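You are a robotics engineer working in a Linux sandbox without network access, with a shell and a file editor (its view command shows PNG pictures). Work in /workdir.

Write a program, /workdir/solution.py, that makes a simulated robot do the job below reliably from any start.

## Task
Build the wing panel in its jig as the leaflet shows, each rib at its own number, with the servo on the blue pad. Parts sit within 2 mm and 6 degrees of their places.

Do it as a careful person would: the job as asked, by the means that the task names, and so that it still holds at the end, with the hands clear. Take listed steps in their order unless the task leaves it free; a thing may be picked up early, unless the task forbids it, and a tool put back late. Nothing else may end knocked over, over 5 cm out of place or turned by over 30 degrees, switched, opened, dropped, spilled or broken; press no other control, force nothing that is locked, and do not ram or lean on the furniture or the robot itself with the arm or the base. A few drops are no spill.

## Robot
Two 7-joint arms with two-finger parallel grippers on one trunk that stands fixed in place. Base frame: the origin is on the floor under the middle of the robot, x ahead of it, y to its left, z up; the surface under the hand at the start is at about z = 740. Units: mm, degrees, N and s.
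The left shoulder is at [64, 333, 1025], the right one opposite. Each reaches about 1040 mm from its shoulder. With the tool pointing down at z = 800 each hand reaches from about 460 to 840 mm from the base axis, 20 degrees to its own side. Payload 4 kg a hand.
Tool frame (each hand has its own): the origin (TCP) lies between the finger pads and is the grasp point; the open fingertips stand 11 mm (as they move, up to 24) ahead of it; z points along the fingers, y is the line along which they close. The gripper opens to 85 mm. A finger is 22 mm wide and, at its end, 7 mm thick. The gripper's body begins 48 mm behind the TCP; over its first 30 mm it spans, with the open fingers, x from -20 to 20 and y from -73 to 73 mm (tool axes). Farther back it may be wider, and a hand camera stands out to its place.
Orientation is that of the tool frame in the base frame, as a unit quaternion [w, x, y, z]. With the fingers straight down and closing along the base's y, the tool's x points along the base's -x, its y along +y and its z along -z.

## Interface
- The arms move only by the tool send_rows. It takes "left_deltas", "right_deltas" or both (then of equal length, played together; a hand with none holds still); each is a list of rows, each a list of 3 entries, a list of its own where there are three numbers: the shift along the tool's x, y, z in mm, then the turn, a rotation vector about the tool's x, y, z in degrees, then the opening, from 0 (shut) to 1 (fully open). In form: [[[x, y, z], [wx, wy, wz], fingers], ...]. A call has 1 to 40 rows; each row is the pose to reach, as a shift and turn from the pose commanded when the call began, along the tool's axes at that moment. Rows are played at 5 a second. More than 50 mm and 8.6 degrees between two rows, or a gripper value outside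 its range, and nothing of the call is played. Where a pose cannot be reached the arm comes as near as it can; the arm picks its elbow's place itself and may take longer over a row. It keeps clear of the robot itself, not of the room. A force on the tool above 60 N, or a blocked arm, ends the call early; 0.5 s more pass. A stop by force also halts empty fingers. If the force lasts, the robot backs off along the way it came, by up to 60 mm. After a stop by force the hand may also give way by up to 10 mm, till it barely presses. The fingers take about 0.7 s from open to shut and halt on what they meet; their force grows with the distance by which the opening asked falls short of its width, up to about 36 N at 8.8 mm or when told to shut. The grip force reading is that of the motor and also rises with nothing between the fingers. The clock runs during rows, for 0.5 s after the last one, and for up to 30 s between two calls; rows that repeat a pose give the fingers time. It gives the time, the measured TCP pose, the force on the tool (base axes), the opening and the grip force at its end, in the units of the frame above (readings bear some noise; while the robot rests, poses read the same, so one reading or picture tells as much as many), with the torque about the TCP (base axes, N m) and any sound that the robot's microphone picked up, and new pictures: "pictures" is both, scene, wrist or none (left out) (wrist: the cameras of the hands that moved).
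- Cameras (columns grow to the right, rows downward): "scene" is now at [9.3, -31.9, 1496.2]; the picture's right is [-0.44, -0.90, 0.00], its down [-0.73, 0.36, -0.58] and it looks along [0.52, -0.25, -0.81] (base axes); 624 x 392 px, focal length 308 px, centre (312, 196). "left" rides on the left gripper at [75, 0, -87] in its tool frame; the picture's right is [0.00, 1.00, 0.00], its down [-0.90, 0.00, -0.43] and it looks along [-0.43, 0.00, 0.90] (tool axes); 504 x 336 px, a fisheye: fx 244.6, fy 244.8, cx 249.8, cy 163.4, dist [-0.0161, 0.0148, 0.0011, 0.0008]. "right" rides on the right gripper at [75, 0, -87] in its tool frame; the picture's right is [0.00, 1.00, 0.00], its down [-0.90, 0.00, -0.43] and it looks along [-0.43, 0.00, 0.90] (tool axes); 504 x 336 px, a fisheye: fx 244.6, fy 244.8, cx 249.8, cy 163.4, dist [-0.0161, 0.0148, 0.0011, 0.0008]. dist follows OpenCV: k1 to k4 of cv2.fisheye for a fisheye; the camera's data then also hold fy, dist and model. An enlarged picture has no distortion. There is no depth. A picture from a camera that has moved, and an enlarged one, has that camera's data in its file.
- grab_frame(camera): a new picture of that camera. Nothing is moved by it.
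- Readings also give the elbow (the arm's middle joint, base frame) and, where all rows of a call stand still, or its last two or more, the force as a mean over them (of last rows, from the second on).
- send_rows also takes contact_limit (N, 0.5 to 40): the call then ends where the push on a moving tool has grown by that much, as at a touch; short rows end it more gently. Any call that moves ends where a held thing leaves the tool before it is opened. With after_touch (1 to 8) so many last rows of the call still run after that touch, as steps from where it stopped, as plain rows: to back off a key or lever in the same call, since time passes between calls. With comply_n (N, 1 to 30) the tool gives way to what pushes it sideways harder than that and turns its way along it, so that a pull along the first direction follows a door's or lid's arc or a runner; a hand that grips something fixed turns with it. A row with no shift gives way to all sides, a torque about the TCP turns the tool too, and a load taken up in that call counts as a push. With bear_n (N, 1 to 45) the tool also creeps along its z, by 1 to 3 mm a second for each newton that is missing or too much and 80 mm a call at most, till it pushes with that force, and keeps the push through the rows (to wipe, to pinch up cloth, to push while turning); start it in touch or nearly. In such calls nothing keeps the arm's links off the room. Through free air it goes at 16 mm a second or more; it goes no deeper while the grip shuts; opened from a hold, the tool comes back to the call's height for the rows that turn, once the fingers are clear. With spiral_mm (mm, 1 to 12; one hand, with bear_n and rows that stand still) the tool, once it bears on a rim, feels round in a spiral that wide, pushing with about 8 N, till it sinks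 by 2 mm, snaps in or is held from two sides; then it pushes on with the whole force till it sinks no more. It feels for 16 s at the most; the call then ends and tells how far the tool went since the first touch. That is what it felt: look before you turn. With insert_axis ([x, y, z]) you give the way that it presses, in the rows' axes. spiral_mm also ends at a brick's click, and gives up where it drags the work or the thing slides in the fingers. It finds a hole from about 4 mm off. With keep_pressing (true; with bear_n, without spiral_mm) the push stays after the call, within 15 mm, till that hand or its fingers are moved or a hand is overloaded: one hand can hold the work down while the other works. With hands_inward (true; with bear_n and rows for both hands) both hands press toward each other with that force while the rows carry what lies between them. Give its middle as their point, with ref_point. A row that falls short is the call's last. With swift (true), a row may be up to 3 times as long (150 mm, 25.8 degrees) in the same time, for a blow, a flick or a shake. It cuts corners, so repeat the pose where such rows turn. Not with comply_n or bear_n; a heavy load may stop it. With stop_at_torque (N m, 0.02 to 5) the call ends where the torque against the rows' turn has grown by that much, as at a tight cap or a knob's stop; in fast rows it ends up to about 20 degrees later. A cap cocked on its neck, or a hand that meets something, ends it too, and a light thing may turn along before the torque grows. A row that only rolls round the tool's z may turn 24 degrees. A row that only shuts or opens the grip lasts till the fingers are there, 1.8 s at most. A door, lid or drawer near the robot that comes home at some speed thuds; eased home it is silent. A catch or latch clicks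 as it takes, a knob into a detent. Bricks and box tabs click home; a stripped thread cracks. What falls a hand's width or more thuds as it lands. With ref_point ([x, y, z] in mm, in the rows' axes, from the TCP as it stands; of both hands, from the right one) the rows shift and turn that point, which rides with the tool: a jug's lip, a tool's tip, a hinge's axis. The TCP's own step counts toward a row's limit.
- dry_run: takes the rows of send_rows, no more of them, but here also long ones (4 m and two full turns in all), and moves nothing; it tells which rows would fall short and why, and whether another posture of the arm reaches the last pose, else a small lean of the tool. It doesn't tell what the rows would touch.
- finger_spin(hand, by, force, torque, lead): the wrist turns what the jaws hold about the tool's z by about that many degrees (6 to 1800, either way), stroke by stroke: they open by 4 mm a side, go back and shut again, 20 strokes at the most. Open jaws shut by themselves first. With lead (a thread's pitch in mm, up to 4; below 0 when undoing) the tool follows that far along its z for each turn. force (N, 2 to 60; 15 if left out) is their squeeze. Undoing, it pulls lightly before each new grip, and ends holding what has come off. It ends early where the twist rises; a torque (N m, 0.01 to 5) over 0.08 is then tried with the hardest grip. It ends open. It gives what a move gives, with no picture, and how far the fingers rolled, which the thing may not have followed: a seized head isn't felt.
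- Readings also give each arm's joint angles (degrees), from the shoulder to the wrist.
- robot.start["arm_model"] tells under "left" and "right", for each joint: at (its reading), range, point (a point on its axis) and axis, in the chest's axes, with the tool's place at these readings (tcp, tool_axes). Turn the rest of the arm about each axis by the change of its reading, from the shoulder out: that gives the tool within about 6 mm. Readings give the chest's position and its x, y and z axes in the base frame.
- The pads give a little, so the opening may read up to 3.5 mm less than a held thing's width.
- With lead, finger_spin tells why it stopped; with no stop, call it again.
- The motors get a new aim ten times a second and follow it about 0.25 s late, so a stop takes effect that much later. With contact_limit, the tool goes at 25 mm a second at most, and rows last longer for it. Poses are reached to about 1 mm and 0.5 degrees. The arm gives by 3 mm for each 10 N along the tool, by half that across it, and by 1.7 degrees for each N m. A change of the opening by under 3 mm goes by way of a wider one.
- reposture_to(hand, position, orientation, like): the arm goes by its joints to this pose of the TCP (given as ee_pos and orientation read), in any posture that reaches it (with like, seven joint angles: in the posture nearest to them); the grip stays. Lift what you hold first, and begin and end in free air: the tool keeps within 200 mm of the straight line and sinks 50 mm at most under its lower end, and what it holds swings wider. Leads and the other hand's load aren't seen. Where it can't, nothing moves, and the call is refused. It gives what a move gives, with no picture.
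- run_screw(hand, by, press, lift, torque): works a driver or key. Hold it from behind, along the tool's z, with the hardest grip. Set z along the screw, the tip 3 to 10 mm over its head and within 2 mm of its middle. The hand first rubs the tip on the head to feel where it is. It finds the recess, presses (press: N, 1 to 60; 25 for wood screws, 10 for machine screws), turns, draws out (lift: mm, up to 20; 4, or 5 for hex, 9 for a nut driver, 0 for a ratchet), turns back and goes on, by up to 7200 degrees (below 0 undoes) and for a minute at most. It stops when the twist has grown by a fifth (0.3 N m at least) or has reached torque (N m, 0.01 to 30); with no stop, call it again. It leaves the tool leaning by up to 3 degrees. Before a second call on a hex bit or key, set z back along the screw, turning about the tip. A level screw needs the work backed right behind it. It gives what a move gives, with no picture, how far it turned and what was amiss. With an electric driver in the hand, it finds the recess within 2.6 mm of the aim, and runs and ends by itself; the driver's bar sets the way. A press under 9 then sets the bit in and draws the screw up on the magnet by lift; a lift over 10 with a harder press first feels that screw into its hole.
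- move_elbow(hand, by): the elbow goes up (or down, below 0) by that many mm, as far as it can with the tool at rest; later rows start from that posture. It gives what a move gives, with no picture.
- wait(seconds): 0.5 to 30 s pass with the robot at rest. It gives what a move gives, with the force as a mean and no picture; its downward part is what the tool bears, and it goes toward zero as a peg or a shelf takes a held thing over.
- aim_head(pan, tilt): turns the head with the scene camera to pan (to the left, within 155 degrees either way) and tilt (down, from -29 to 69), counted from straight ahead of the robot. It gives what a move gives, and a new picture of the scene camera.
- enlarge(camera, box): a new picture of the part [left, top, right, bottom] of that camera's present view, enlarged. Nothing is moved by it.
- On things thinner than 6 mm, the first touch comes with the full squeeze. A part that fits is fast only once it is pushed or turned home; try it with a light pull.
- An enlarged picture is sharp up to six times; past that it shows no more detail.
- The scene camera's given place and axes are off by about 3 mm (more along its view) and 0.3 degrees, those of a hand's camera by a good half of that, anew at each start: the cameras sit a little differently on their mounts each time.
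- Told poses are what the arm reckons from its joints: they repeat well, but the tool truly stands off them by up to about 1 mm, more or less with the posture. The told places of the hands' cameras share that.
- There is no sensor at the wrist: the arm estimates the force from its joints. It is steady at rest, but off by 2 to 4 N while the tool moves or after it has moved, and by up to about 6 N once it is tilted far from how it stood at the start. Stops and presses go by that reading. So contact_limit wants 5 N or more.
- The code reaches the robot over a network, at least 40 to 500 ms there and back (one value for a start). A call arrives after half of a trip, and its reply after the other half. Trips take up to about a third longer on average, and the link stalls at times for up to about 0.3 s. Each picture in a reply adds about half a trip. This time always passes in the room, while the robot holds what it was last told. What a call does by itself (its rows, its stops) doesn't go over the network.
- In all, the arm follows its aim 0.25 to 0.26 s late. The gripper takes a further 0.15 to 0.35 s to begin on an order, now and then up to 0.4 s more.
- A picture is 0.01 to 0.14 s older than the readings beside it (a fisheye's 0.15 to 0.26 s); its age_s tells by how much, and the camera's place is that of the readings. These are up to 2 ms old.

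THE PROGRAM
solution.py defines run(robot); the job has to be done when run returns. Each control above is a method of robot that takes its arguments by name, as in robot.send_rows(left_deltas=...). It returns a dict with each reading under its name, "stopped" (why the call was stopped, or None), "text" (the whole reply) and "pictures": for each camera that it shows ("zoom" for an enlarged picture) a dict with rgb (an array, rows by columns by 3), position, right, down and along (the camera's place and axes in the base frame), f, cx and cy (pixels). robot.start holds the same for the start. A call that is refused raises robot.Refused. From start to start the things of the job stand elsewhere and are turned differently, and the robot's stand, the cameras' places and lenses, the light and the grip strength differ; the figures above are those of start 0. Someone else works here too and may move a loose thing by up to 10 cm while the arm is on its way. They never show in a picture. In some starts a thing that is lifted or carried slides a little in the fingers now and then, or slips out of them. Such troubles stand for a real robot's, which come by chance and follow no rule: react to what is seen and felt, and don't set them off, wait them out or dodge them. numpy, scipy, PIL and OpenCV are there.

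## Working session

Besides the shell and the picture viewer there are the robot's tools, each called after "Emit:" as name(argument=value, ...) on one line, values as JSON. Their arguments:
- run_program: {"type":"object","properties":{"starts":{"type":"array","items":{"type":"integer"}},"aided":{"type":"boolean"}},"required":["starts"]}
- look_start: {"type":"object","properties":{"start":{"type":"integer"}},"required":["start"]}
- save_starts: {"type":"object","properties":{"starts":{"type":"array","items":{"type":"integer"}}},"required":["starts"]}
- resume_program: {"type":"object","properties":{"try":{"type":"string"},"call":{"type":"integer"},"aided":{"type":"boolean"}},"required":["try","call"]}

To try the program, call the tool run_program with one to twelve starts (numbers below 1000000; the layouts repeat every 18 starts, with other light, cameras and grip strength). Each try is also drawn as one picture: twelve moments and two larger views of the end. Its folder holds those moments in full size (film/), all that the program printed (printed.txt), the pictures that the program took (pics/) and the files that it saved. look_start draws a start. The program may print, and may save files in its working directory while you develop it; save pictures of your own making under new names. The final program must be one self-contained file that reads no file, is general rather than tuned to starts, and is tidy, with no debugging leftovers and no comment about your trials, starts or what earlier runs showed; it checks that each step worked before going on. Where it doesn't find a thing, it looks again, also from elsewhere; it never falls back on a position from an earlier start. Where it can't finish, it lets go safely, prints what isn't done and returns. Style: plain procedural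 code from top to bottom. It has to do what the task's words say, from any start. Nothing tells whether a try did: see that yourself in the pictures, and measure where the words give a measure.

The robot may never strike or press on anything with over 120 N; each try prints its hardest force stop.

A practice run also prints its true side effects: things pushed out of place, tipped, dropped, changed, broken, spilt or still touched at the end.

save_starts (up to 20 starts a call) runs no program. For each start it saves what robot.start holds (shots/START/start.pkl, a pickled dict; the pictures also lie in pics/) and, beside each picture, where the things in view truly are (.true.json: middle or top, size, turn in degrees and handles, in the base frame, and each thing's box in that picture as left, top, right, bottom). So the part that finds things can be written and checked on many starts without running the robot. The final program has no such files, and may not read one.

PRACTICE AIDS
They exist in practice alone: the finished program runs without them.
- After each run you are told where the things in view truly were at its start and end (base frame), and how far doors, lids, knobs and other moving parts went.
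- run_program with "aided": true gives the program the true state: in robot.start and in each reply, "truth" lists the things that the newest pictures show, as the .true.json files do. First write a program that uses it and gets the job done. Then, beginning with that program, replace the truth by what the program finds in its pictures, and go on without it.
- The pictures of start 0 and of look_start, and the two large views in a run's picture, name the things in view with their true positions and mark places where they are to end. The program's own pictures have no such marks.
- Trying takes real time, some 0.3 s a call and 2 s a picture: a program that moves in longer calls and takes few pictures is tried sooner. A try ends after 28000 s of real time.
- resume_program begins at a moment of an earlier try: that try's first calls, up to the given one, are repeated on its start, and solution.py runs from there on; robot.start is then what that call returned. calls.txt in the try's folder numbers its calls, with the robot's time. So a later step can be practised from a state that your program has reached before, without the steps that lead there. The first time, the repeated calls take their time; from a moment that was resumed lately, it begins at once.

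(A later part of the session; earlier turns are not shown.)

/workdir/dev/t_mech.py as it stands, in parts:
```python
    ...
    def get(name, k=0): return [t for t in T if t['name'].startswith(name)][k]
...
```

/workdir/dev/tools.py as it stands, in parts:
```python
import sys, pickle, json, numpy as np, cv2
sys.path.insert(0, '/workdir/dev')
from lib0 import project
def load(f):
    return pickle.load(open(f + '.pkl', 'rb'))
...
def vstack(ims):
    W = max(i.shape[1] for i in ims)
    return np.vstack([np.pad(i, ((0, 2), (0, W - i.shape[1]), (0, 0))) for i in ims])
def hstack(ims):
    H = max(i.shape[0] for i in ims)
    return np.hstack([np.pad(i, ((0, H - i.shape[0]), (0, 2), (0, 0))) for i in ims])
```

View /workdir/v/m.png

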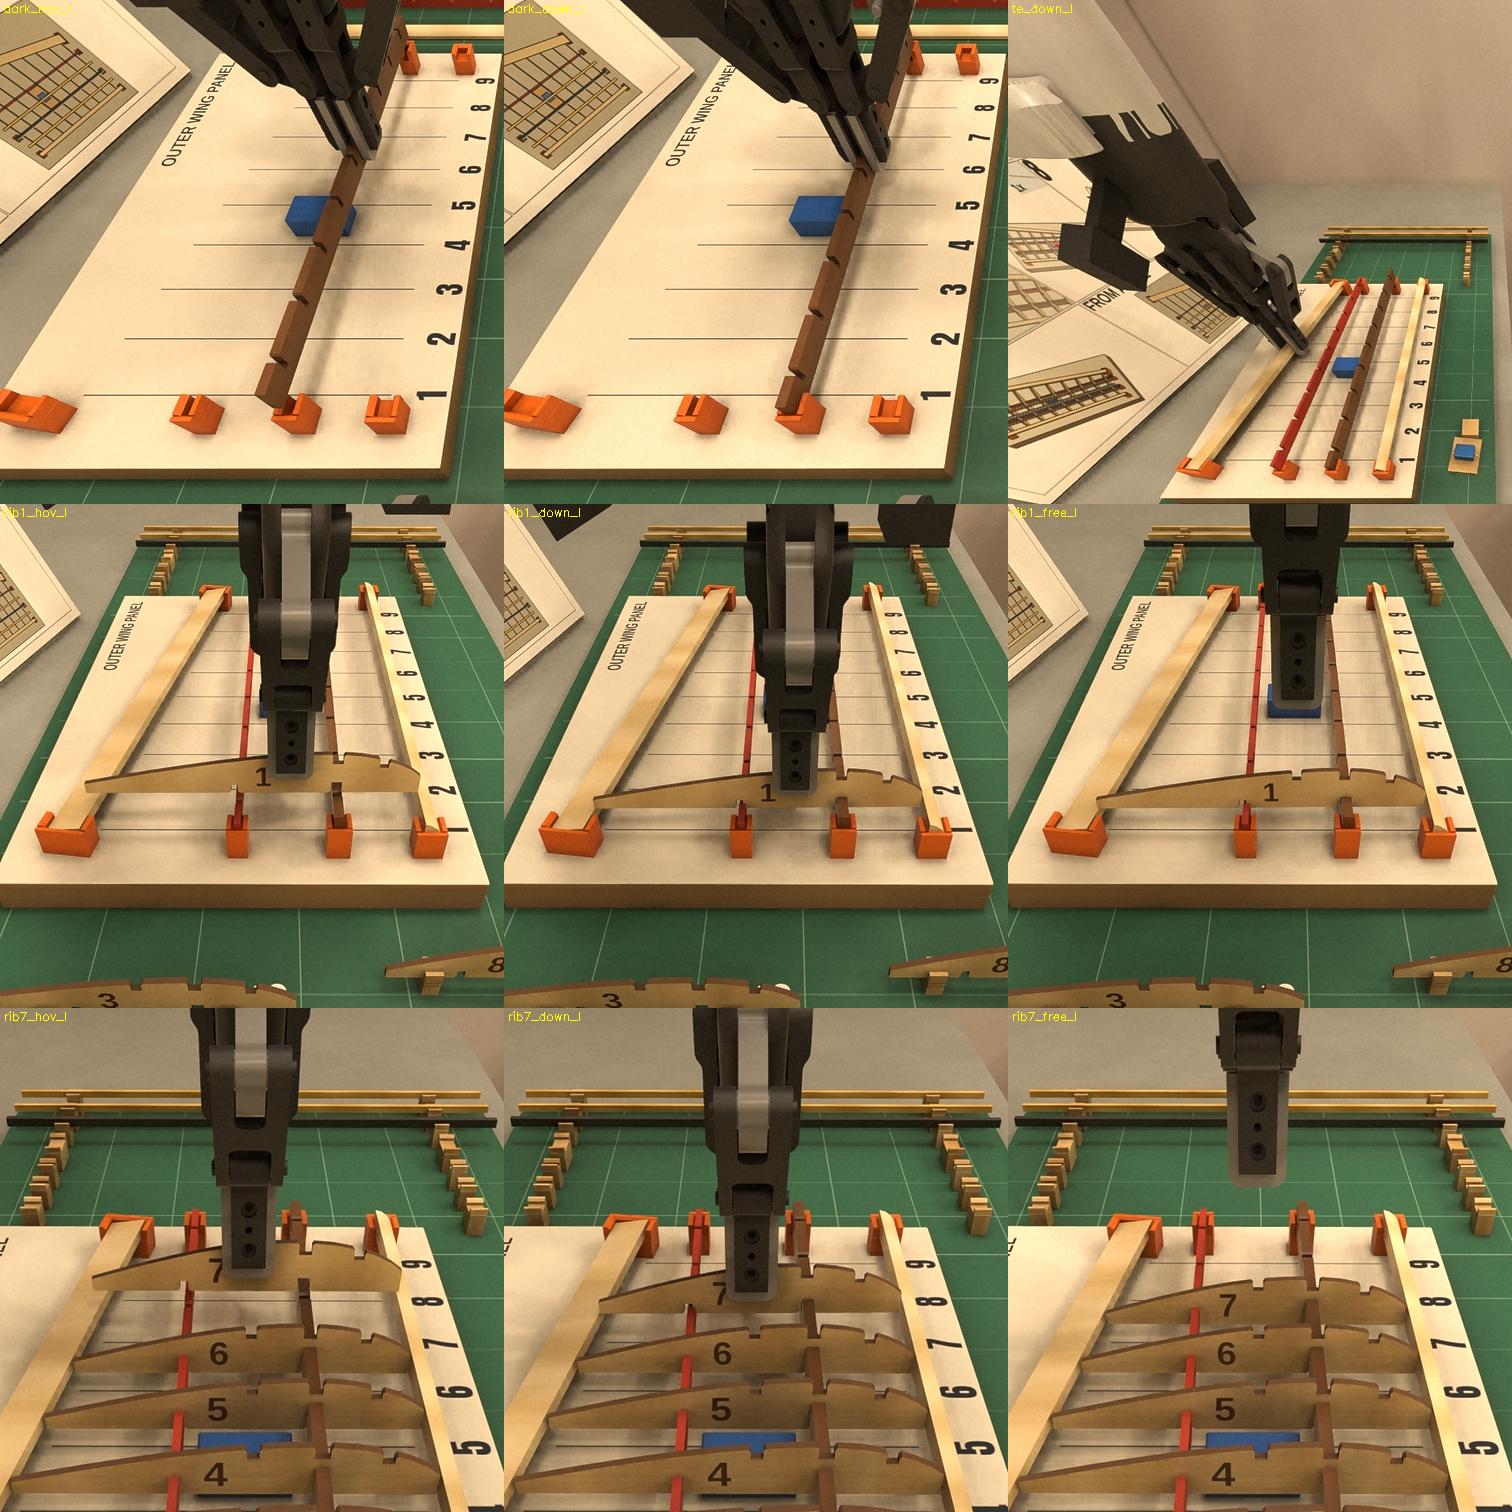

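```bash
mkdir -p /workdir/src; cd /workdir; cat > src/a_head.py <<'E'
"""Builds the wing panel in its jig.

The right hand fetches and sets the parts; the left hand's camera watches from the side.
Every pose is measured by fitting the edges of a model of the thing to the pictures.
Poses are 4 x 4 matrices in the base frame; lengths are in mm and angles in degrees.
"""
import cv2
import numpy as np
from scipy.ndimage import gaussian_filter1d
from scipy.optimize import least_squares
from scipy.spatial.transform import Rotation

RANDOM = np.random.default_rng(0)
UP = np.array([0.0, 0.0, 1.0])


# ---------------------------------------------------------------- poses

def shift(x, y=None, z=None):
    pose = np.eye(4)
    pose[:3, 3] = x if y is None else (x, y, z)
    return pose


def spin(vector):
    pose = np.eye(4)
    pose[:3, :3] = Rotation.from_rotvec(np.array(vector, float), degrees=True).as_matrix()
    return pose


def roll(angle):
    return spin([angle, 0, 0])


def pitch(angle):
    return spin([0, angle, 0])


def yaw(angle):
    return spin([0, 0, angle])


def inverse(pose):
    return np.linalg.inv(pose)


def apply(pose, points):
    return np.asarray(points, float) @ pose[:3, :3].T + pose[:3, 3]


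def turn_of(pose):
    return Rotation.from_matrix(pose[:3, :3]).as_rotvec(degrees=True)


def nudge(step, pivot):
    """The motion that turns about pivot by step[3:] and then shifts by step[:3]."""
    return shift(pivot + step[:3]) @ spin(step[3:]) @ shift(-pivot)


def length(vectors):
    return np.linalg.norm(vectors, axis=-1)


def unit(vectors):
    return vectors / (length(vectors)[..., None] + 1e-12)


def spread(shifts, turns, pose=np.eye(4)):
    """Covariance of a pose that is unsure by so much along and about the axes of pose."""
    axes = np.kron(np.eye(2), pose[:3, :3])
    return axes @ np.diag(np.r_[np.ones(3) * shifts, np.ones(3) * turns] ** 2) @ axes.T

E
cat > src/b_shapes.py <<'E'

# ---------------------------------------------------------------- shapes

def prism(outline, axis, low, high, pose=np.eye(4)):
    """A solid: an outline in two of the axes, drawn out from low to high along the third."""
    outline = np.array(outline, np.float32)
    if cv2.contourArea(outline, True) < 0:
        outline = outline[::-1]
    corner = outline.min(0)
    size = np.ceil(np.ptp(outline, axis=0) * 4).astype(int) + 1
    filled = np.zeros(size[::-1], np.uint8)
    cv2.fillPoly(filled, [np.round((outline - corner) * 4).astype(np.int32)], 1)
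    return dict(outline=outline.astype(float), axis=axis, pose=pose, filled=filled,
                low=np.insert(corner, axis, low), high=np.insert(outline.max(0), axis, high))


def block(x, y, z, pose=np.eye(4)):
    """A solid box between the pairs of limits x, y and z."""
    low, high = np.sort([x, y, z], axis=1).T.astype(float)
    outline = np.array([[low[0], low[1]], [high[0], low[1]], [high[0], high[1]], [low[0], high[1]]])
    return dict(outline=outline, axis=2, pose=pose, filled=None, low=low, high=high)


def edge_points(solid, spacing):
    """Rows of point, way along the edge and the normals of the two faces that meet there."""
    axis, outline = solid['axis'], solid['outline']
    ends = solid['low'][axis], solid['high'][axis]
    sides = np.roll(outline, -1, 0) - outline
    normals = np.insert(unit(sides[:, ::-1] * [1, -1]), axis, 0, 1)
    edges = []
    for i, (corner, side) in enumerate(zip(outline, sides)):
        for end, sign in zip(ends, (-1, 1)):
            edges.append((np.insert(corner, axis, end), np.insert(side, axis, 0),
                          normals[i], sign * np.eye(3)[axis]))
        if normals[i - 1] @ np.insert(side, axis, 0) < 0:
            edges.append((np.insert(corner, axis, ends[0]), (ends[1] - ends[0]) * np.eye(3)[axis],
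                          normals[i - 1], normals[i]))
    rows = []
    for start, way, first, second in edges:
        count = max(2, round(length(way) / spacing)) if length(way) > 2.4 else 0
        rows += [[start + way * (i + 1) / (count + 1), way / (count + 1), first, second] for i in range(count)]
    rows = np.array(rows) @ solid['pose'][:3, :3].T
    rows[:, 0] += solid['pose'][:3, 3]
    return rows


def within(solid, points):
    """Whether points, given in the solid's own axes, lie inside its outline."""
    if solid['filled'] is None:
        return np.ones(points.shape[:-1], bool)
    cells = np.round(np.delete(points - solid['low'], solid['axis'], -1) * 4).astype(int)
    cells = np.clip(cells, 0, np.array(solid['filled'].shape[::-1]) - 1)
    return solid['filled'][cells[..., 1], cells[..., 0]] > 0


def core_points(solid):
    """Points along the middle of a solid."""
    size = solid['high'] - solid['low']
    counts = np.maximum(1, np.round(size / 5)).astype(int)
    steps = [low + (np.arange(n) + 0.5) * extent / n for low, extent, n in zip(solid['low'], size, counts)]
    points = np.stack(np.meshgrid(*steps), -1).reshape(-1, 3)
    inner = [within(solid, points + offset) for offset in np.r_[np.eye(3), -np.eye(3)]]
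    return apply(solid['pose'], points[np.all(inner, 0)])


def body(name, solids, spacing=4.0, **more):
    edges = np.concatenate([edge_points(solid, spacing) for solid in solids])
    size = np.ptp(edges[:, 0], axis=0)
    return dict(name=name, solids=solids, edges=edges, size=size, pose=None, **more)


def notch(middle, width, rim, floor, chamfer=0.8):
    """The outline of a notch with a lead-in, from left to right."""
    lead = rim + np.sign(floor - rim) * min(2.0, abs(floor - rim) / 2)
    half = [(-width / 2 - chamfer, rim), (-width / 2, lead), (-width / 2, floor)]
    return [(middle + x, z) for x, z in half + [(-x, z) for x, z in half[::-1]]]


# ---------------------------------------------------------------- the kit, as drawn
# Jig axes: the origin is on the board where station 5 crosses the dark comb; x runs along
# the ribs towards their tails and y towards station 1. A part's origin is the middle of
# its bounding box, with x along it and z up as it sits in the jig.

SPAN = 344.0
STATIONS = 152.0 - 38.0 * np.arange(9)
SEAT, MAT, TABLE = 10.0, -18.0, -27.0
NOSE = -42.0
RED_LINE, LEADING_LINE, TRAILING_LINE = 52.0, -46.4, 114.7
SWEEP = np.degrees(np.arctan2(6, 38))
PAD = shift(26.5, 19, 12)
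STAND = shift(-130, 100, MAT)
RIB_RACK = {3: (102, 265), 1: (102, 305), 4: (102, 345), 2: (102, 385),
            8: (-82, 245), 6: (-82, 285), 9: (-82, 325), 5: (-82, 365), 7: (-82, 405)}
END_FOR_END = [np.eye(4), yaw(180)]
ANY_SIDE_UP = [turn @ roll(angle) for turn in END_FOR_END for angle in (0, 90, 180, 270)]


def make_part(name, kind, colour, solids, place, rack, alike=(np.eye(4),)):
    """place and rack are the poses of the middle of the part's underside, in jig axes."""
    part = body(name, solids, kind=kind, colour=colour, alike=alike)
    part['core'] = np.concatenate([core_points(solid) for solid in solids])
    half = shift(0, 0, part['size'][2] / 2)
    part.update(place=place @ half, rack=rack @ half, done=False)
    return part


def make_strip(name, kind, colour, section, line, floor, rack_y, alike=(np.eye(4),), sweep=0.0):
    section = np.array(section, float)
    solid = prism(section - (section.min(0) + section.max(0)) / 2, 0, -SPAN / 2, SPAN / 2)
    return make_part(name, kind, colour, [solid], shift(line, 0, floor) @ yaw(90 - sweep),
                     shift(20, rack_y, -6), alike)


def make_square(name, colour, side, line, floor, rack_y):
    section = [(0, 0), (side, 0), (side, side), (0, side)]
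    return make_strip(name, 'top', colour, section, line, floor, rack_y, ANY_SIDE_UP)


def make_comb(name, colour, width, height, depth, line, rack_y):
    top = [point for y in STATIONS[::-1] for point in notch(y, 3.6, height, height - depth)]
    outline = [(-SPAN / 2, 0), (-SPAN / 2, height)] + top + [(SPAN / 2, height), (SPAN / 2, 0)]
    solid = prism(np.array(outline) - [0, height / 2], 1, -width / 2, width / 2)
    return make_part(name, 'comb', colour, [solid], shift(line, 0, SEAT) @ yaw(90),
                     shift(20, rack_y, -6), END_FOR_END)


def make_rib(number):
    chord = 176.0 - 6 * number
    top = [(0, 9), (7, 14.5)] + notch(19.2, 4.5, 18.2, 14) + notch(42, 5.5, 21, 16) + notch(66, 4.5, 20.3, 16)
    tail = [((chord + 69) / 2, 14), (chord, 5), (chord, 0)]
    bottom = [(0, 0)] + notch(42, 5.5, 0, 6) + notch(94, 3.5, 0, 4.5)
    solid = prism(np.array(top + tail + bottom[::-1]) - [chord / 2, 10.5], 1, -1.5, 1.5)
    return make_part(f'rib {number}', 'rib', 'ply', [solid], shift(NOSE + chord / 2, STATIONS[number - 1], SEAT),
                     shift(*RIB_RACK[number], -10))


def make_servo():
    solids = [block((-23, 23), (-16.5, 16.5), (-6, -4)), block((-7.5, 7.5), (-11, 11), (-4, 6))]
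    return make_part('servo', 'servo', 'blue', solids, PAD, STAND @ shift(0, 0, 8), END_FOR_END)


def make_steps():
    """The parts, grouped and ordered as in the leaflet."""
    leading = [(-4, 0), (2.5, 0), (4, 3.5), (2, 7), (-4, 9)]
    trailing = [(-9, 0), (9, 0), (9, 5), (-9, 2)]
    return [
        [make_comb('dark comb', 'walnut', 5, 13, 7, 0, -263), make_comb('red comb', 'red', 3, 9, 4.5, RED_LINE, -292)],
        [make_strip('leading edge', 'edge', 'balsa', leading, LEADING_LINE, SEAT, -232),
         make_strip('trailing edge', 'edge', 'balsa', trailing, TRAILING_LINE, SEAT, -328, sweep=SWEEP)],
        [make_rib(number) for number in (1, 2, 3, 4, 5)],
        [make_rib(number) for number in (6, 7, 8, 9)],
        [make_servo()],
        [make_square('carbon spar', 'carbon', 5, 0, SEAT + 16, -364)],
        [make_square('front stringer', 'spruce', 4, NOSE + 19.2, SEAT + 14, -393),
         make_square('rear stringer', 'spruce', 4, NOSE + 66, SEAT + 16, -422)]]


def make_jig():
    """The board with its printed station lines, the holders and the pad."""
    board = body('board', [block((-74.6, 174.6), (-194.5, 194.5), (MAT, 0))], spacing=8)
    rim = board['edges'][board['edges'][:, 0, 2] > -0.1]
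    lines = [[(x, y, 0), (3, 0, 0), UP, UP] for y in STATIONS for x in np.arange(-38, 101 + y * 6 / 38, 8)]
    holders = []
    for line, width, top, sweep in ((LEADING_LINE, 8, 15, 0), (0, 5, 17, 0), (RED_LINE, 3, 16, 0),
                                    (TRAILING_LINE, 18, 15, SWEEP)):
        for side in (-1, 1):
            holders.append(block((-width / 2 - 3.8, width / 2 + 3.8), (side * 160.3, side * 176), (0, top),
                                 shift(line, 0, 0) @ yaw(-sweep)))
    pad = block((-18, 18), (-12, 12), (-PAD[2, 3], 0), PAD)
    jig = body('jig', holders + [pad])
    jig.update(solids=board['solids'] + jig['solids'], posts=jig['edges'][:, 0],
               edges=np.concatenate([rim, np.array(lines, float)]))
    return jig

E
cat > src/c_fit.py <<'E'

# ---------------------------------------------------------------- pictures and edge fitting

def project(view, points):
    local = (points - view['pose'][:3, 3]) @ view['pose'][:3, :3]
    radius = length(local[..., :2]) + 1e-9
    if view['dist'] is None:
        scale = 1 / np.maximum(local[..., 2], 1e-3)
    else:
        angle = np.arctan2(radius, local[..., 2])
        scale = angle * np.polyval(np.r_[view['dist'][::-1], 1], angle ** 2) / radius
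    return view['centre'] + view['focal'] * local[..., :2] * scale[..., None]


def in_picture(view, pixels, border=3):
    size = np.array(view['image'].shape[1::-1])
    inside = np.all((pixels > border) & (pixels < size - border), -1)
    return inside if view['dist'] is None else inside & (length(pixels - view['centre']) < 245)


def sample(image, pixels):
    grid = (pixels - 0.5).astype(np.float32).reshape(len(pixels), -1, 2)
    values = cv2.remap(image, grid, None, cv2.INTER_LINEAR, borderMode=cv2.BORDER_REPLICATE)
    return values.reshape(pixels.shape[:-1] + image.shape[2:])


def hidden(eye, points, things, margin=0.0):
    """Whether a solid of the things, grown by margin, stands between the eye and each point."""
    covered = np.zeros(len(points), bool)
    for thing in things:
        for solid in thing['solids']:
            back = inverse(thing['pose'] @ solid['pose'])
            start = apply(back, eye)
            ways = apply(back, points) - start + 1e-9
            cuts = (np.array([solid['low'] - margin, solid['high'] + margin])[:, None] - start) / ways
            enter = np.maximum(cuts.min(0).max(1), 0)
            leave = np.minimum(cuts.max(0).min(1), 1 - (0.3 + margin) / length(ways))
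            hit = np.nonzero((leave > enter) & ~covered)[0]
            depths = enter[hit, None] + (leave - enter)[hit, None] * np.linspace(0, 1, 6)
            covered[hit] = within(solid, start + depths[..., None] * ways[hit, None]).any(1)
    return covered


def visible_edges(view, thing, pose, others):
    """The edge points of the thing that show in the view."""
    edges = thing['edges'] @ pose[:3, :3].T
    edges[:, 0] += pose[:3, 3]
    eye = view['pose'][:3, 3]
    sight = unit(eye - edges[:, 0])
    facing = np.einsum('nij,nj->ni', edges[:, 2:], sight)
    bend = np.sum(edges[:, 2] * edges[:, 3], 1)
    outline = (facing.max(1) > 0) & (facing.min(1) <= 0)
    crease = (facing.min(1) > 0.1) & (bend < 0.5)
    end_on = np.abs(np.sum(unit(edges[:, 1]) * sight, 1)) > 0.97
    keep = (outline | crease | (bend > 0.99999)) & ~end_on & in_picture(view, project(view, edges[:, 0]))
    keep &= sight @ view['pose'][:3, 2] < -0.2
    edges, outline = edges[keep], outline[keep]
    lifted = edges[:, 0] + 0.4 * unit(edges[:, 2] + edges[:, 3])
    keep = ~hidden(eye, lifted, [dict(thing, pose=pose)]) & ~hidden(eye, lifted, view['hands'], 1.5)
    keep &= ~hidden(eye, lifted, others)
    return edges[keep], outline[keep]


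def edge_evidence(view, thing, pose, others, pivot, doubt):
    """For each visible edge point: how a pose step moves it across its edge in the picture,
    and the offsets and strengths of the picture's edges near it."""
    edges, outline = visible_edges(view, thing, pose, others)
    if len(edges) == 0:
        return np.zeros((0, 6)), np.zeros((0, 5)), np.zeros((0, 5)), np.zeros(0, bool), edges
    points = edges[:, 0]
    pixels = project(view, points)
    slopes = np.stack([project(view, points + 0.1 * axis) - pixels for axis in np.eye(3)], -1) * 10
    along = np.einsum('nij,nj->ni', slopes, edges[:, 1])
    across = unit(along[:, ::-1] * [1, -1])
    gain = np.einsum('ni,nij->nj', across, slopes)
    outward = np.where(np.sum(gain * (edges[:, 2] + edges[:, 3]), 1) < 0, -1, 1)[:, None]
    across, gain = across * outward, gain * outward
    rates = np.c_[gain, np.radians(np.cross(points - pivot, gain))]
    reach = np.clip(2.5 * np.sqrt(np.sum(rates @ doubt * rates, 1)) + 2, 4, 30)
    offsets = np.arange(-reach.max() - 2, reach.max() + 2, 0.5)
    taps = unit(along) * np.minimum(0.6 * length(along), 1.5)[:, None]
    line = pixels[:, None] + offsets[:, None] * across[:, None]
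    colours = sum(sample(view['image'], line + tap * taps[:, None]) for tap in (-1, 0, 1)) / 3
    level = gaussian_filter1d(colours.mean(2), 4, 1) + 25
    strength = length(gaussian_filter1d(colours, 1.3, 1, order=1)) / level
    printed = np.sum(edges[:, 2] * edges[:, 3], 1) > 0.99999
    strength[printed] = 12 * gaussian_filter1d(colours[printed].mean(2), 2.2, 1, order=2) / level[printed]
    before, at, after = strength[:, :-2], strength[:, 1:-1], strength[:, 2:]
    peaks = (at > before) & (at >= after) & (at > 0) & (np.abs(offsets[1:-1]) < reach[:, None])
    peaks &= in_picture(view, line[:, 1:-1], 2)
    weights = np.where(peaks, at ** 2 / (at ** 2 + 0.035 ** 2), 0)
    places = offsets[1:-1] + 0.25 * (before - after) / np.minimum(before - 2 * at + after, -1e-9)
    best = np.argsort(-weights, 1)[:, :5]
    weights = np.take_along_axis(weights, best, 1) * np.where(outline | printed, 1, 0.5)[:, None]
    return rates, np.take_along_axis(np.clip(places, -99, 99), best, 1), weights, outline | printed, edges


def best_step(rates, places, weights, doubt, centre, tries):
    """The pose step that lays the most edge points on edges, from many trial steps at once."""
    stiffness = np.linalg.inv(doubt)
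    steps = RANDOM.multivariate_normal(centre, doubt, tries)
    steps[0] = 0
    products = (rates[:, :, None] * rates[:, None, :]).reshape(-1, 36)
    for blur in (3.0, 2.4, 1.9, 1.5, 1.2, 1.0, 0.8, 0.7, 0.6, 0.6)[(0 if tries > 1 else 4):]:
        closeness = weights * np.exp(-0.5 * ((places - (steps @ rates.T)[..., None]) / blur) ** 2)
        total = closeness.sum(2)
        trust = total / (total + 0.25) / (blur ** 2 + 1)
        aims = (closeness * places).sum(2) / (total + 1e-9)
        normal = (trust @ products).reshape(-1, 6, 6) + stiffness
        steps = np.linalg.solve(normal, ((trust * aims) @ rates + stiffness @ centre)[..., None])[..., 0]
    matches = (weights * np.exp(-0.5 * ((places - (steps @ rates.T)[..., None]) / 0.9) ** 2)).max(2)
    best = np.argmax(matches.sum(1) - np.sum((steps - centre) @ stiffness * (steps - centre), 1))
    return steps[best], matches[best], np.linalg.inv(normal[best])


def fit(thing, guess, doubt, views, others, pivot=None, tries=60):
    """Fit the thing's edges to the views. Gives the pose, the share of its outline that was
    found and the covariance that is left."""
    pivot = guess[:3, 3] if pivot is None else pivot
    total, result = np.zeros(6), dict(pose=guess, share=0.0, count=0, doubt=doubt)
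    for search in (doubt, doubt / 25):
        found = [edge_evidence(view, thing, result['pose'], others, pivot + total[:3], search) for view in views]
        rates, places, weights, outline, edges = (np.concatenate(column) for column in zip(*found))
        if outline.sum() < 8:
            break
        step, matches, left = best_step(rates, places, weights, doubt, -total, tries if search is doubt else 1)
        result = dict(pose=nudge(step, pivot + total[:3]) @ result['pose'], share=matches[outline].mean(),
                      count=outline.sum(), doubt=left)
        total += step
    return result

E
cat > src/d_hand.py <<'E'

# ---------------------------------------------------------------- the hands

def fingertip(gap):
    """How far the fingertips stand ahead of the TCP at this opening."""
    return np.interp(gap, [0, 10, 34, 60, 85], [24, 23.8, 22.5, 18.5, 11])


def gripper(pose, gap):
    """The gripper as boxes: pads, their backs, knuckles, links, the body and the camera."""
    tip, half = fingertip(gap), gap / 2
    solids = []
    for side in (-1, 1):
        solids += [block((-11, 11), (side * half, side * (half + 6.5)), (tip - 38, tip)),
                   block((-7, 7), (side * half, side * (half + 13.5)), (tip - 38, tip - 5)),
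                   block((-14, 14), (side * half, side * (half + 22)), (tip - 50, tip - 36)),
                   block((-20, 20), (0, side * min(73, half + 48)), (tip - 66, tip - 48))]
    solids += [block((-20, 20), (-73, 73), (-80, tip - 62)), block((-57, 45), (-45, 45), (-300, -80)),
               block((62, 100), (-45, 45), (-120, -90))]
    return dict(pose=pose, solids=solids)


def told_pose(reply, hand):
    pose = shift(reply[hand + '_ee_pos'])
    pose[:3, :3] = Rotation.from_quat(np.roll(reply[hand + '_orientation'], -1)).as_matrix()
    return pose


def make_view(picture, reply):
    pose = shift(picture['position'])
    pose[:3, :3] = Rotation.from_matrix(np.c_[picture['right'], picture['down'], picture['along']]).as_matrix()
    fisheye = picture.get('model') == 'fisheye'
    return dict(image=picture['rgb'].astype(np.float32), pose=pose,
                dist=np.array(picture['dist']) if fisheye else None,
                focal=np.array([picture['f'], picture['fy'] if fisheye else picture['f']]),
                centre=np.array([picture['cx'], picture['cy']]),
                hands=[gripper(told_pose(reply, hand), reply[hand + '_finger_gap']) for hand in ('left', 'right')])

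E
cat > dev/off.py <<'E'
import sys, glob, pickle, json, time
sys.path.insert(0,'/workdir/dev')
for f in sorted(glob.glob('/workdir/src/[a-y]_*.py')): exec(compile(open(f).read(), f, 'exec'))
from tools import hstack, vstack
np.set_printoptions(precision=2, suppress=True, linewidth=200)
def lv(f):
    p=pickle.load(open(f+'.pkl','rb')); v=make_view(p,p['state']); v['state']=p['state']; v['name']=f; return v
def draw(view, items, others=(), scale=2, crop=None):
    im=cv2.resize(view['image'][:,:,::-1].clip(0,255).astype(np.uint8),None,fx=scale,fy=scale,interpolation=cv2.INTER_CUBIC)
    for thing,pose,col in items:
        e,o=visible_edges(view,thing,pose,[t for t in others if t is not thing])
        for (u,v),k in zip(project(view,e[:,0])*scale-.5,o):
            cv2.circle(im,(int(u*16),int(v*16)),16 if k else 10,col if k else (255,255,255),-1,cv2.LINE_AA,4)
    if crop is not None: im=im[int(crop[1]*scale):int(crop[3]*scale),int(crop[0]*scale):int(crop[2]*scale)]
    return im
def draw_hands(view,scale=2):
    im=cv2.resize(view['image'][:,:,::-1].clip(0,255).astype(np.uint8),None,fx=scale,fy=scale,interpolation=cv2.INTER_CUBIC)
    im=np.clip(im*1.6,0,255).astype(np.uint8)
    for h in view['hands']:
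        for s in h['solids']:
            P=apply(h['pose'],edge_points(s,1.0)[:,0]); P=P[(P-view['pose'][:3,3])@view['pose'][:3,2]>5]
            for u,v in project(view,P)*scale:
                if 0<u<2000 and 0<v<2000: cv2.circle(im,(int(u),int(v)),1,(0,255,0),-1)
    return im
def ortho(view,T,ur,vr,res,axes=(0,2),w=0,grid=5,lab=10,gain=1.0):
    us=np.arange(ur[0],ur[1],1/res); vs=np.arange(vr[1],vr[0],-1/res)
    P=np.zeros((len(vs),len(us),3))+w; P[...,axes[0]]=us[None]; P[...,axes[1]]=vs[:,None]
    im=cv2.remap(view['image'],(project(view,apply(T,P))-.5).astype(np.float32),None,cv2.INTER_CUBIC)
    out=np.clip(im[:,:,::-1]*gain,0,255).astype(np.uint8).copy()
    if grid:
        for u in np.arange(np.ceil(ur[0]/grid)*grid,ur[1],grid):
            for v in np.arange(np.ceil(vr[0]/grid)*grid,vr[1],grid):
                cv2.drawMarker(out,(int(round((u-ur[0])*res)),int(round((vr[1]-v)*res))),(255,255,0),cv2.MARKER_CROSS,3,1)
        for u in np.arange(np.ceil(ur[0]/lab)*lab,ur[1],lab): cv2.putText(out,'%d'%u,(int((u-ur[0])*res)-8,11),0,.4,(255,0,0),1)
        for v in np.arange(np.ceil(vr[0]/lab)*lab,vr[1],lab): cv2.putText(out,'%d'%v,(0,int((vr[1]-v)*res)+4),0,.4,(255,0,0),1)
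    return out
def grid_save(ims,cols,f='/workdir/v/m.png'):
    cv2.imwrite(f,vstack([hstack(ims[i:i+cols]) for i in range(0,len(ims),cols)]))
def diff(A,B):
    D=inverse(B)@A; return np.r_[A[:3,3]-B[:3,3],B[:3,:3]@turn_of(D)]
E
cat > /tmp/t1.py <<'E'
exec(open('/workdir/dev/off.py').read())
jig=make_jig(); jig['pose']=shift(520,-380,767)
steps=make_steps(); parts=[p for s in steps for p in s]
R='runs/009_start3/'
ims=[]
for n in ['h0','h0z','h1','h1z','h2','h2z','h3','h3z','h4','h4z','rib1_hov_lf','rib1_hov_l','rib1_hov_r','dark_hov_lf','dark_hov_l','dark_hov_r']:
    v=lv(R+n); t=time.time()
    r=fit(jig,jig['pose'],spread(2,.3),[v],[],v['pose'][:3,3])
    C=jig['pose']@inverse(r['pose'])@v['pose']
    print(n,diff(C,v['pose']),round(r['share'],2),r['count'],np.sqrt(np.diag(r['doubt'])),round(time.time()-t,2))
    if n in('h0','rib1_hov_l'): ims.append(draw(v,[(jig,r['pose'],(0,0,255))],scale=1.5))
ims+=[draw_hands(lv(R+n),1.5) for n in ('h0','rib1_hov_r','rib1_hov_l','dark_hov_l')]
grid_save(ims,3)
E
python3 /tmp/t1.py
```

```text
h0 [-0.73 -1.98 -4.26 -0.32  0.09 -0.09] 0.89 176 [0.79 0.41 0.38 0.12 0.19 0.09] 0.02
h0z [-0.46 -1.31 -4.1  -0.49  0.1  -0.15] 0.94 76 [0.75 0.63 0.22 0.2  0.2  0.08] 0.01
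h1 [-0.88 -2.07 -4.24 -0.35  0.1  -0.21] 0.89 140 [0.9  0.45 0.42 0.14 0.23 0.12] 0.02
h1z [-0.61 -1.68 -4.23 -0.44  0.07 -0.24] 0.95 66 [0.85 0.61 0.25 0.19 0.23 0.09] 0.01
h2 [-0.59 -2.13 -4.58  0.06  0.06 -0.21] 0.84 163 [0.8  0.44 0.39 0.14 0.2  0.1 ] 0.02
h2z [-0.67 -2.05 -4.46  0.08  0.13 -0.17] 0.95 77 [0.74 0.62 0.22 0.2  0.2  0.08] 0.01
h3 [-0.66 -2.09 -4.78  0.03  0.13  0.01] 0.76 133 [0.96 0.5  0.41 0.15 0.21 0.13] 0.02
h3z [-0.   -2.1  -4.52  0.01 -0.   -0.09] 0.96 50 [2.   0.73 0.26 0.23 0.25 0.1 ] 0.01
h4 [-0.   -2.19 -4.11 -0.17  0.13 -0.18] 0.93 204 [2.   0.3  0.16 0.07 0.16 0.11] 0.02
h4z [-0.   -1.46 -4.11 -0.33  0.14 -0.19] 0.98 69 [2.   0.67 0.21 0.21 0.22 0.07] 0.01
rib1_hov_lf [-0.65 -1.8  -1.25  0.07  0.2   0.  ] 0.69 180 [1.21 0.63 0.97 0.13 0.19 0.12] 0.02
rib1_hov_l [-1.09 -0.82 -0.95  0.03  0.09 -0.01] 0.91 178 [0.64 0.25 0.41 0.05 0.09 0.05] 0.02
rib1_hov_r [-1.12 -2.11 -4.21 -0.32  0.17 -0.06] 0.79 138 [1.3  0.4  0.36 0.13 0.19 0.13] 0.02
dark_hov_lf [-0.19  0.11 -2.34 -0.09  0.05  0.02] 0.78 163 [0.73 0.68 1.12 0.15 0.14 0.12] 0.03
dark_hov_l [-0.24  0.18 -1.8  -0.06  0.11  0.01] 0.96 170 [0.35 0.31 0.57 0.06 0.06 0.06] 0.03
dark_hov_r [ 0.92 -1.61 -3.71 -0.08  0.02 -0.01] 0.96 105 [0.8  0.52 0.38 0.21 0.19 0.11] 0.02
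```

View /workdir/v/m.png

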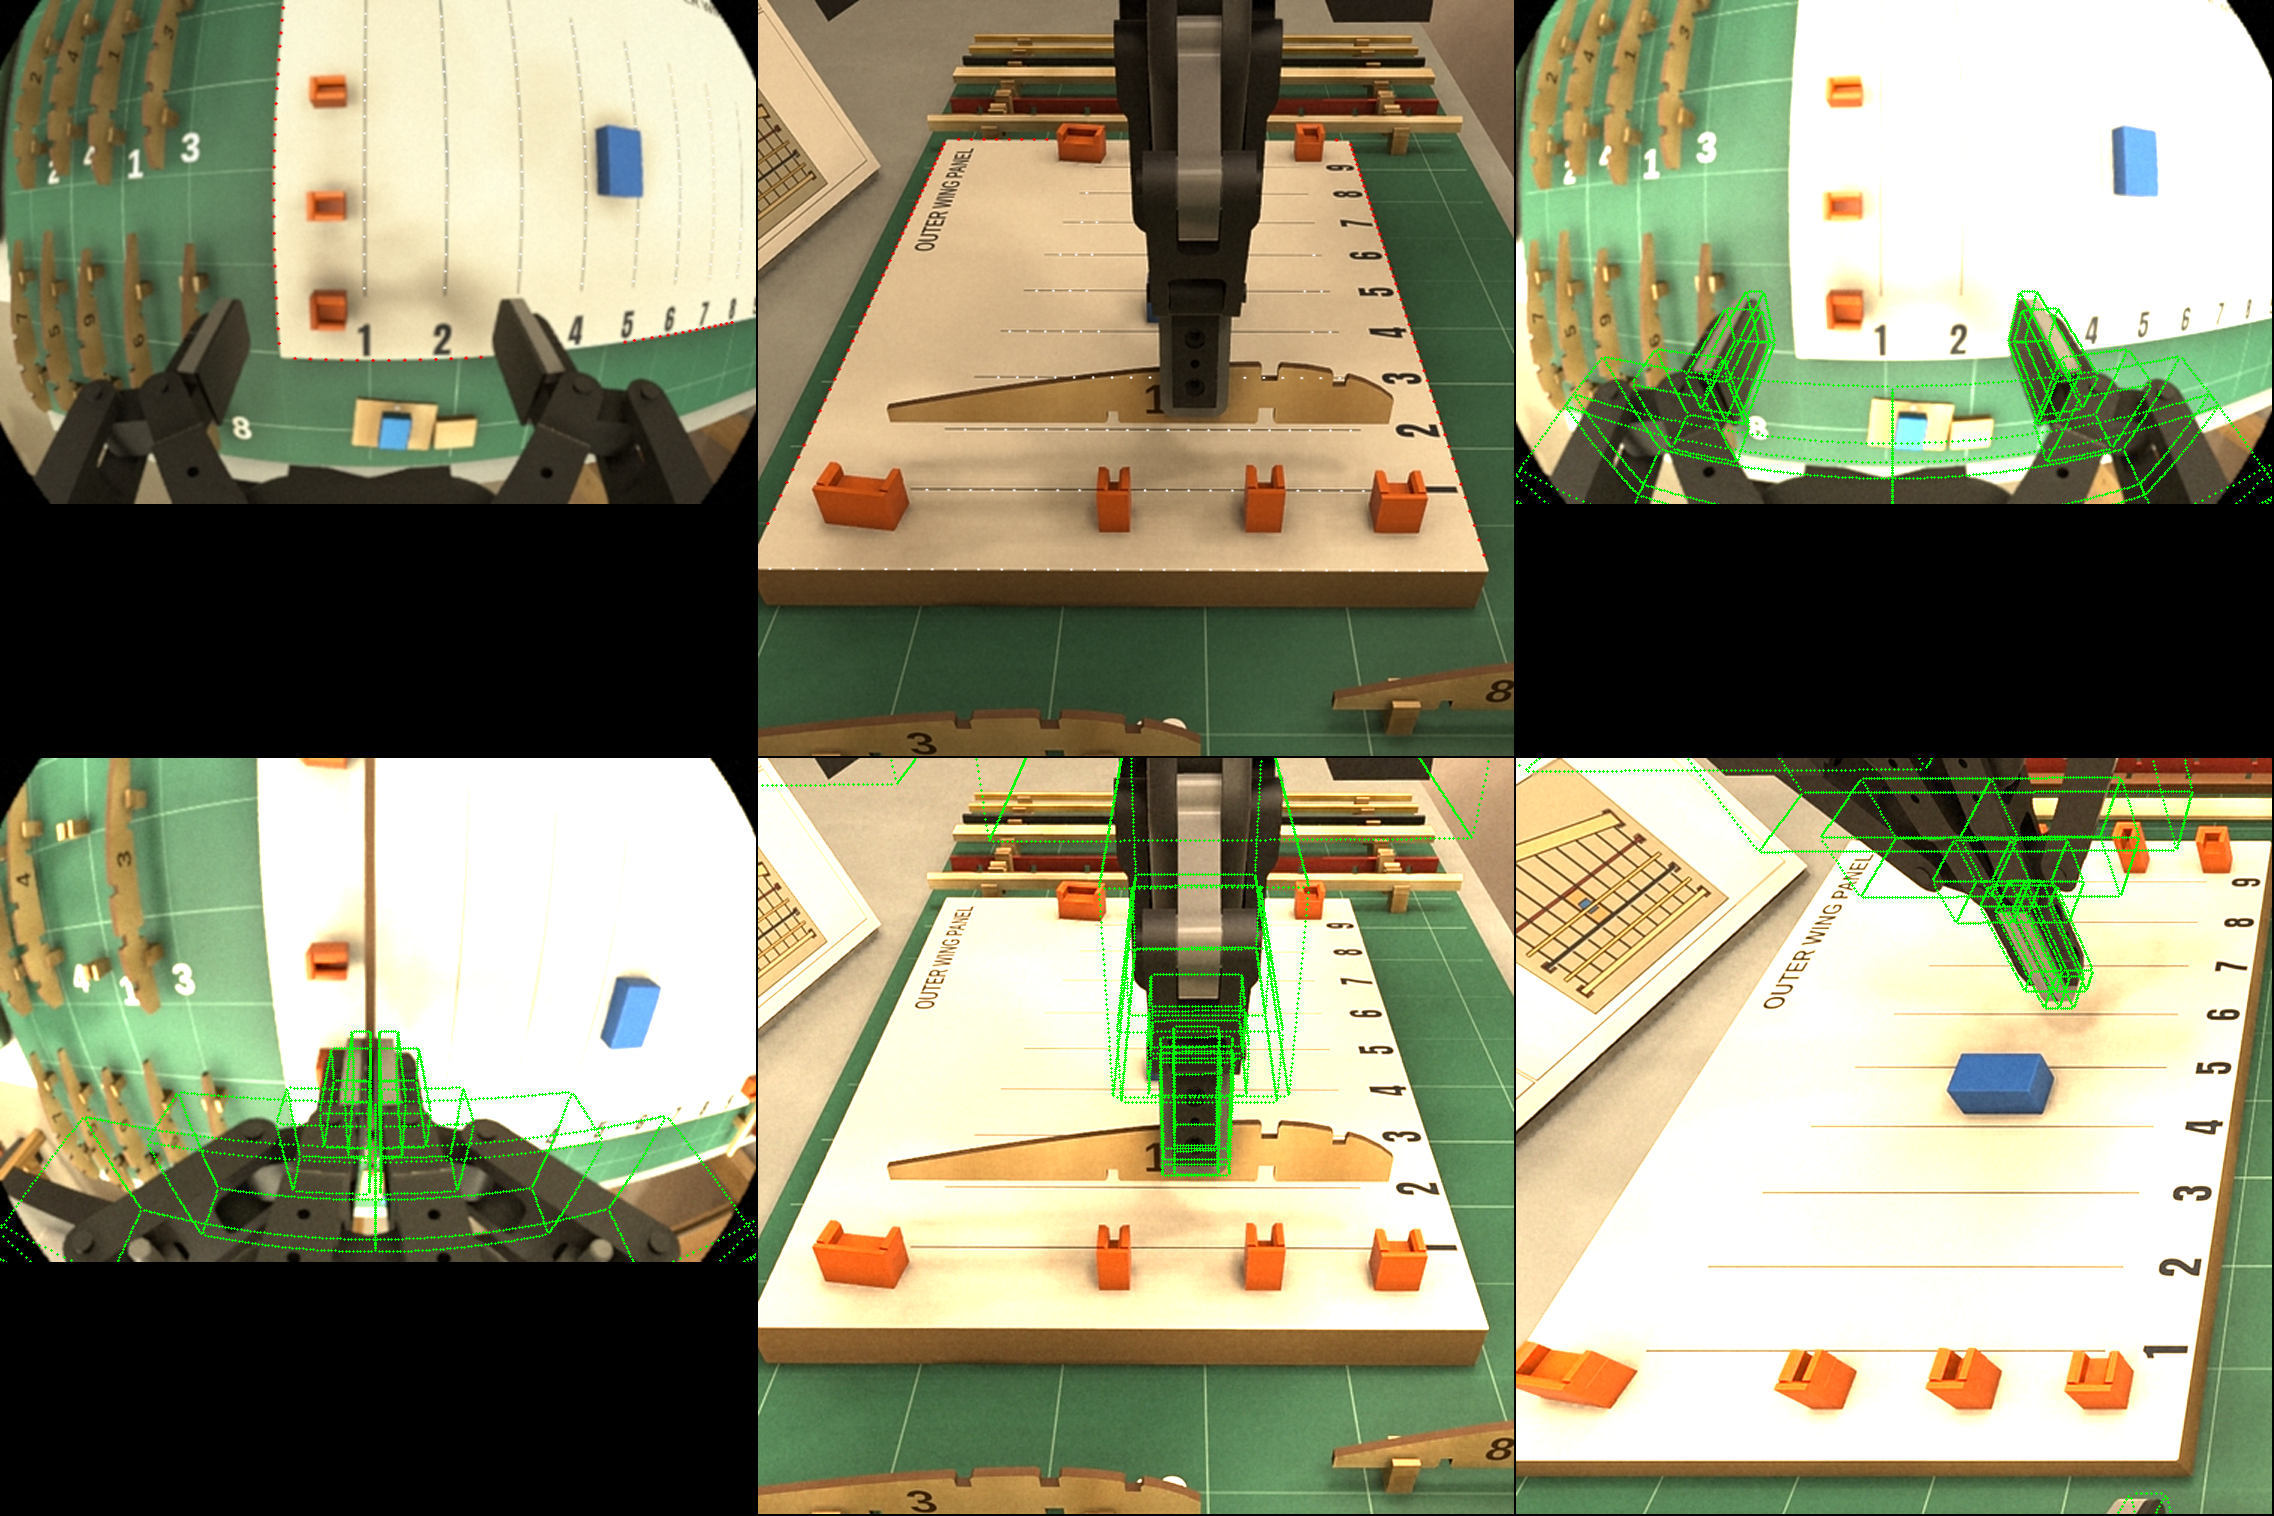

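```bash
cd /workdir; cat > /tmp/t2.py <<'E'
exec(open('/workdir/dev/off.py').read())
jig=make_jig(); jig['pose']=shift(520,-380,767)
steps=make_steps(); parts={p['name']:p for s in steps for p in s}
R='runs/009_start3/'
def loc(v,others=()):
    r=fit(jig,jig['pose'],spread(2,.3),[v],others,v['pose'][:3,3]); v['pose']=jig['pose']@inverse(r['pose'])@v['pose']; return v
ims=[]
for n in (1,3,6,9):
    p=parts['rib %d'%n]
    vs=[loc(lv(R+'rib%d_hov_%s'%(n,s))) for s in 'lr']
    g=jig['pose']@shift(0,0,17)@p['place']
    r=fit(p,g,spread([3,1.5,3],[.4,2,.4]),vs,[])
    print(n,diff(r['pose'],g),round(r['share'],2),r['count'],np.sqrt(np.diag(r['doubt'])))
    L=176-6*n
    v=lv(R+'rib%d_free_l'%n); loc(v)
    g=jig['pose']@shift(0,0,-10)@p['place']; r2=fit(p,g,spread([3,.5,.2],[.4,.1,.4]),[v],[])
    for vv,rr in ((vs[0],r),(v,r2)):
        im=ortho(vv,rr['pose']@shift(-L/2,1.5,-10.5),(-4,175),(-3,25),11,grid=2,gain=1.3)
        o=(p['solids'][0]['outline']+[L/2+4,10.5]); o=np.c_[o[:,0]*11,(25-o[:,1])*11]
        cv2.polylines(im,[(o*16).astype(np.int32)],True,(0,0,255),1,cv2.LINE_AA,4)
        if vv is vs[0] or n==1: ims.append(im)
grid_save(ims,1)
E
python3 /tmp/t2.py
```

```text
1 [ 0.01 -1.14  1.56  0.12 -0.03 -0.06] 0.91 153 [0.13 0.14 0.11 0.36 0.13 0.17]
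3 [ 0.89 -0.83  1.66  0.1   0.04 -0.07] 0.88 144 [0.12 0.16 0.12 0.36 0.14 0.19]
6 [ 0.76 -1.06 -0.08  0.23 -0.    0.08] 0.87 128 [0.12 0.19 0.12 0.36 0.16 0.24]
9 [ 0.5   0.38  0.5   0.16 -0.02  0.09] 0.82 110 [0.11 0.24 0.11 0.37 0.17 0.31]
```

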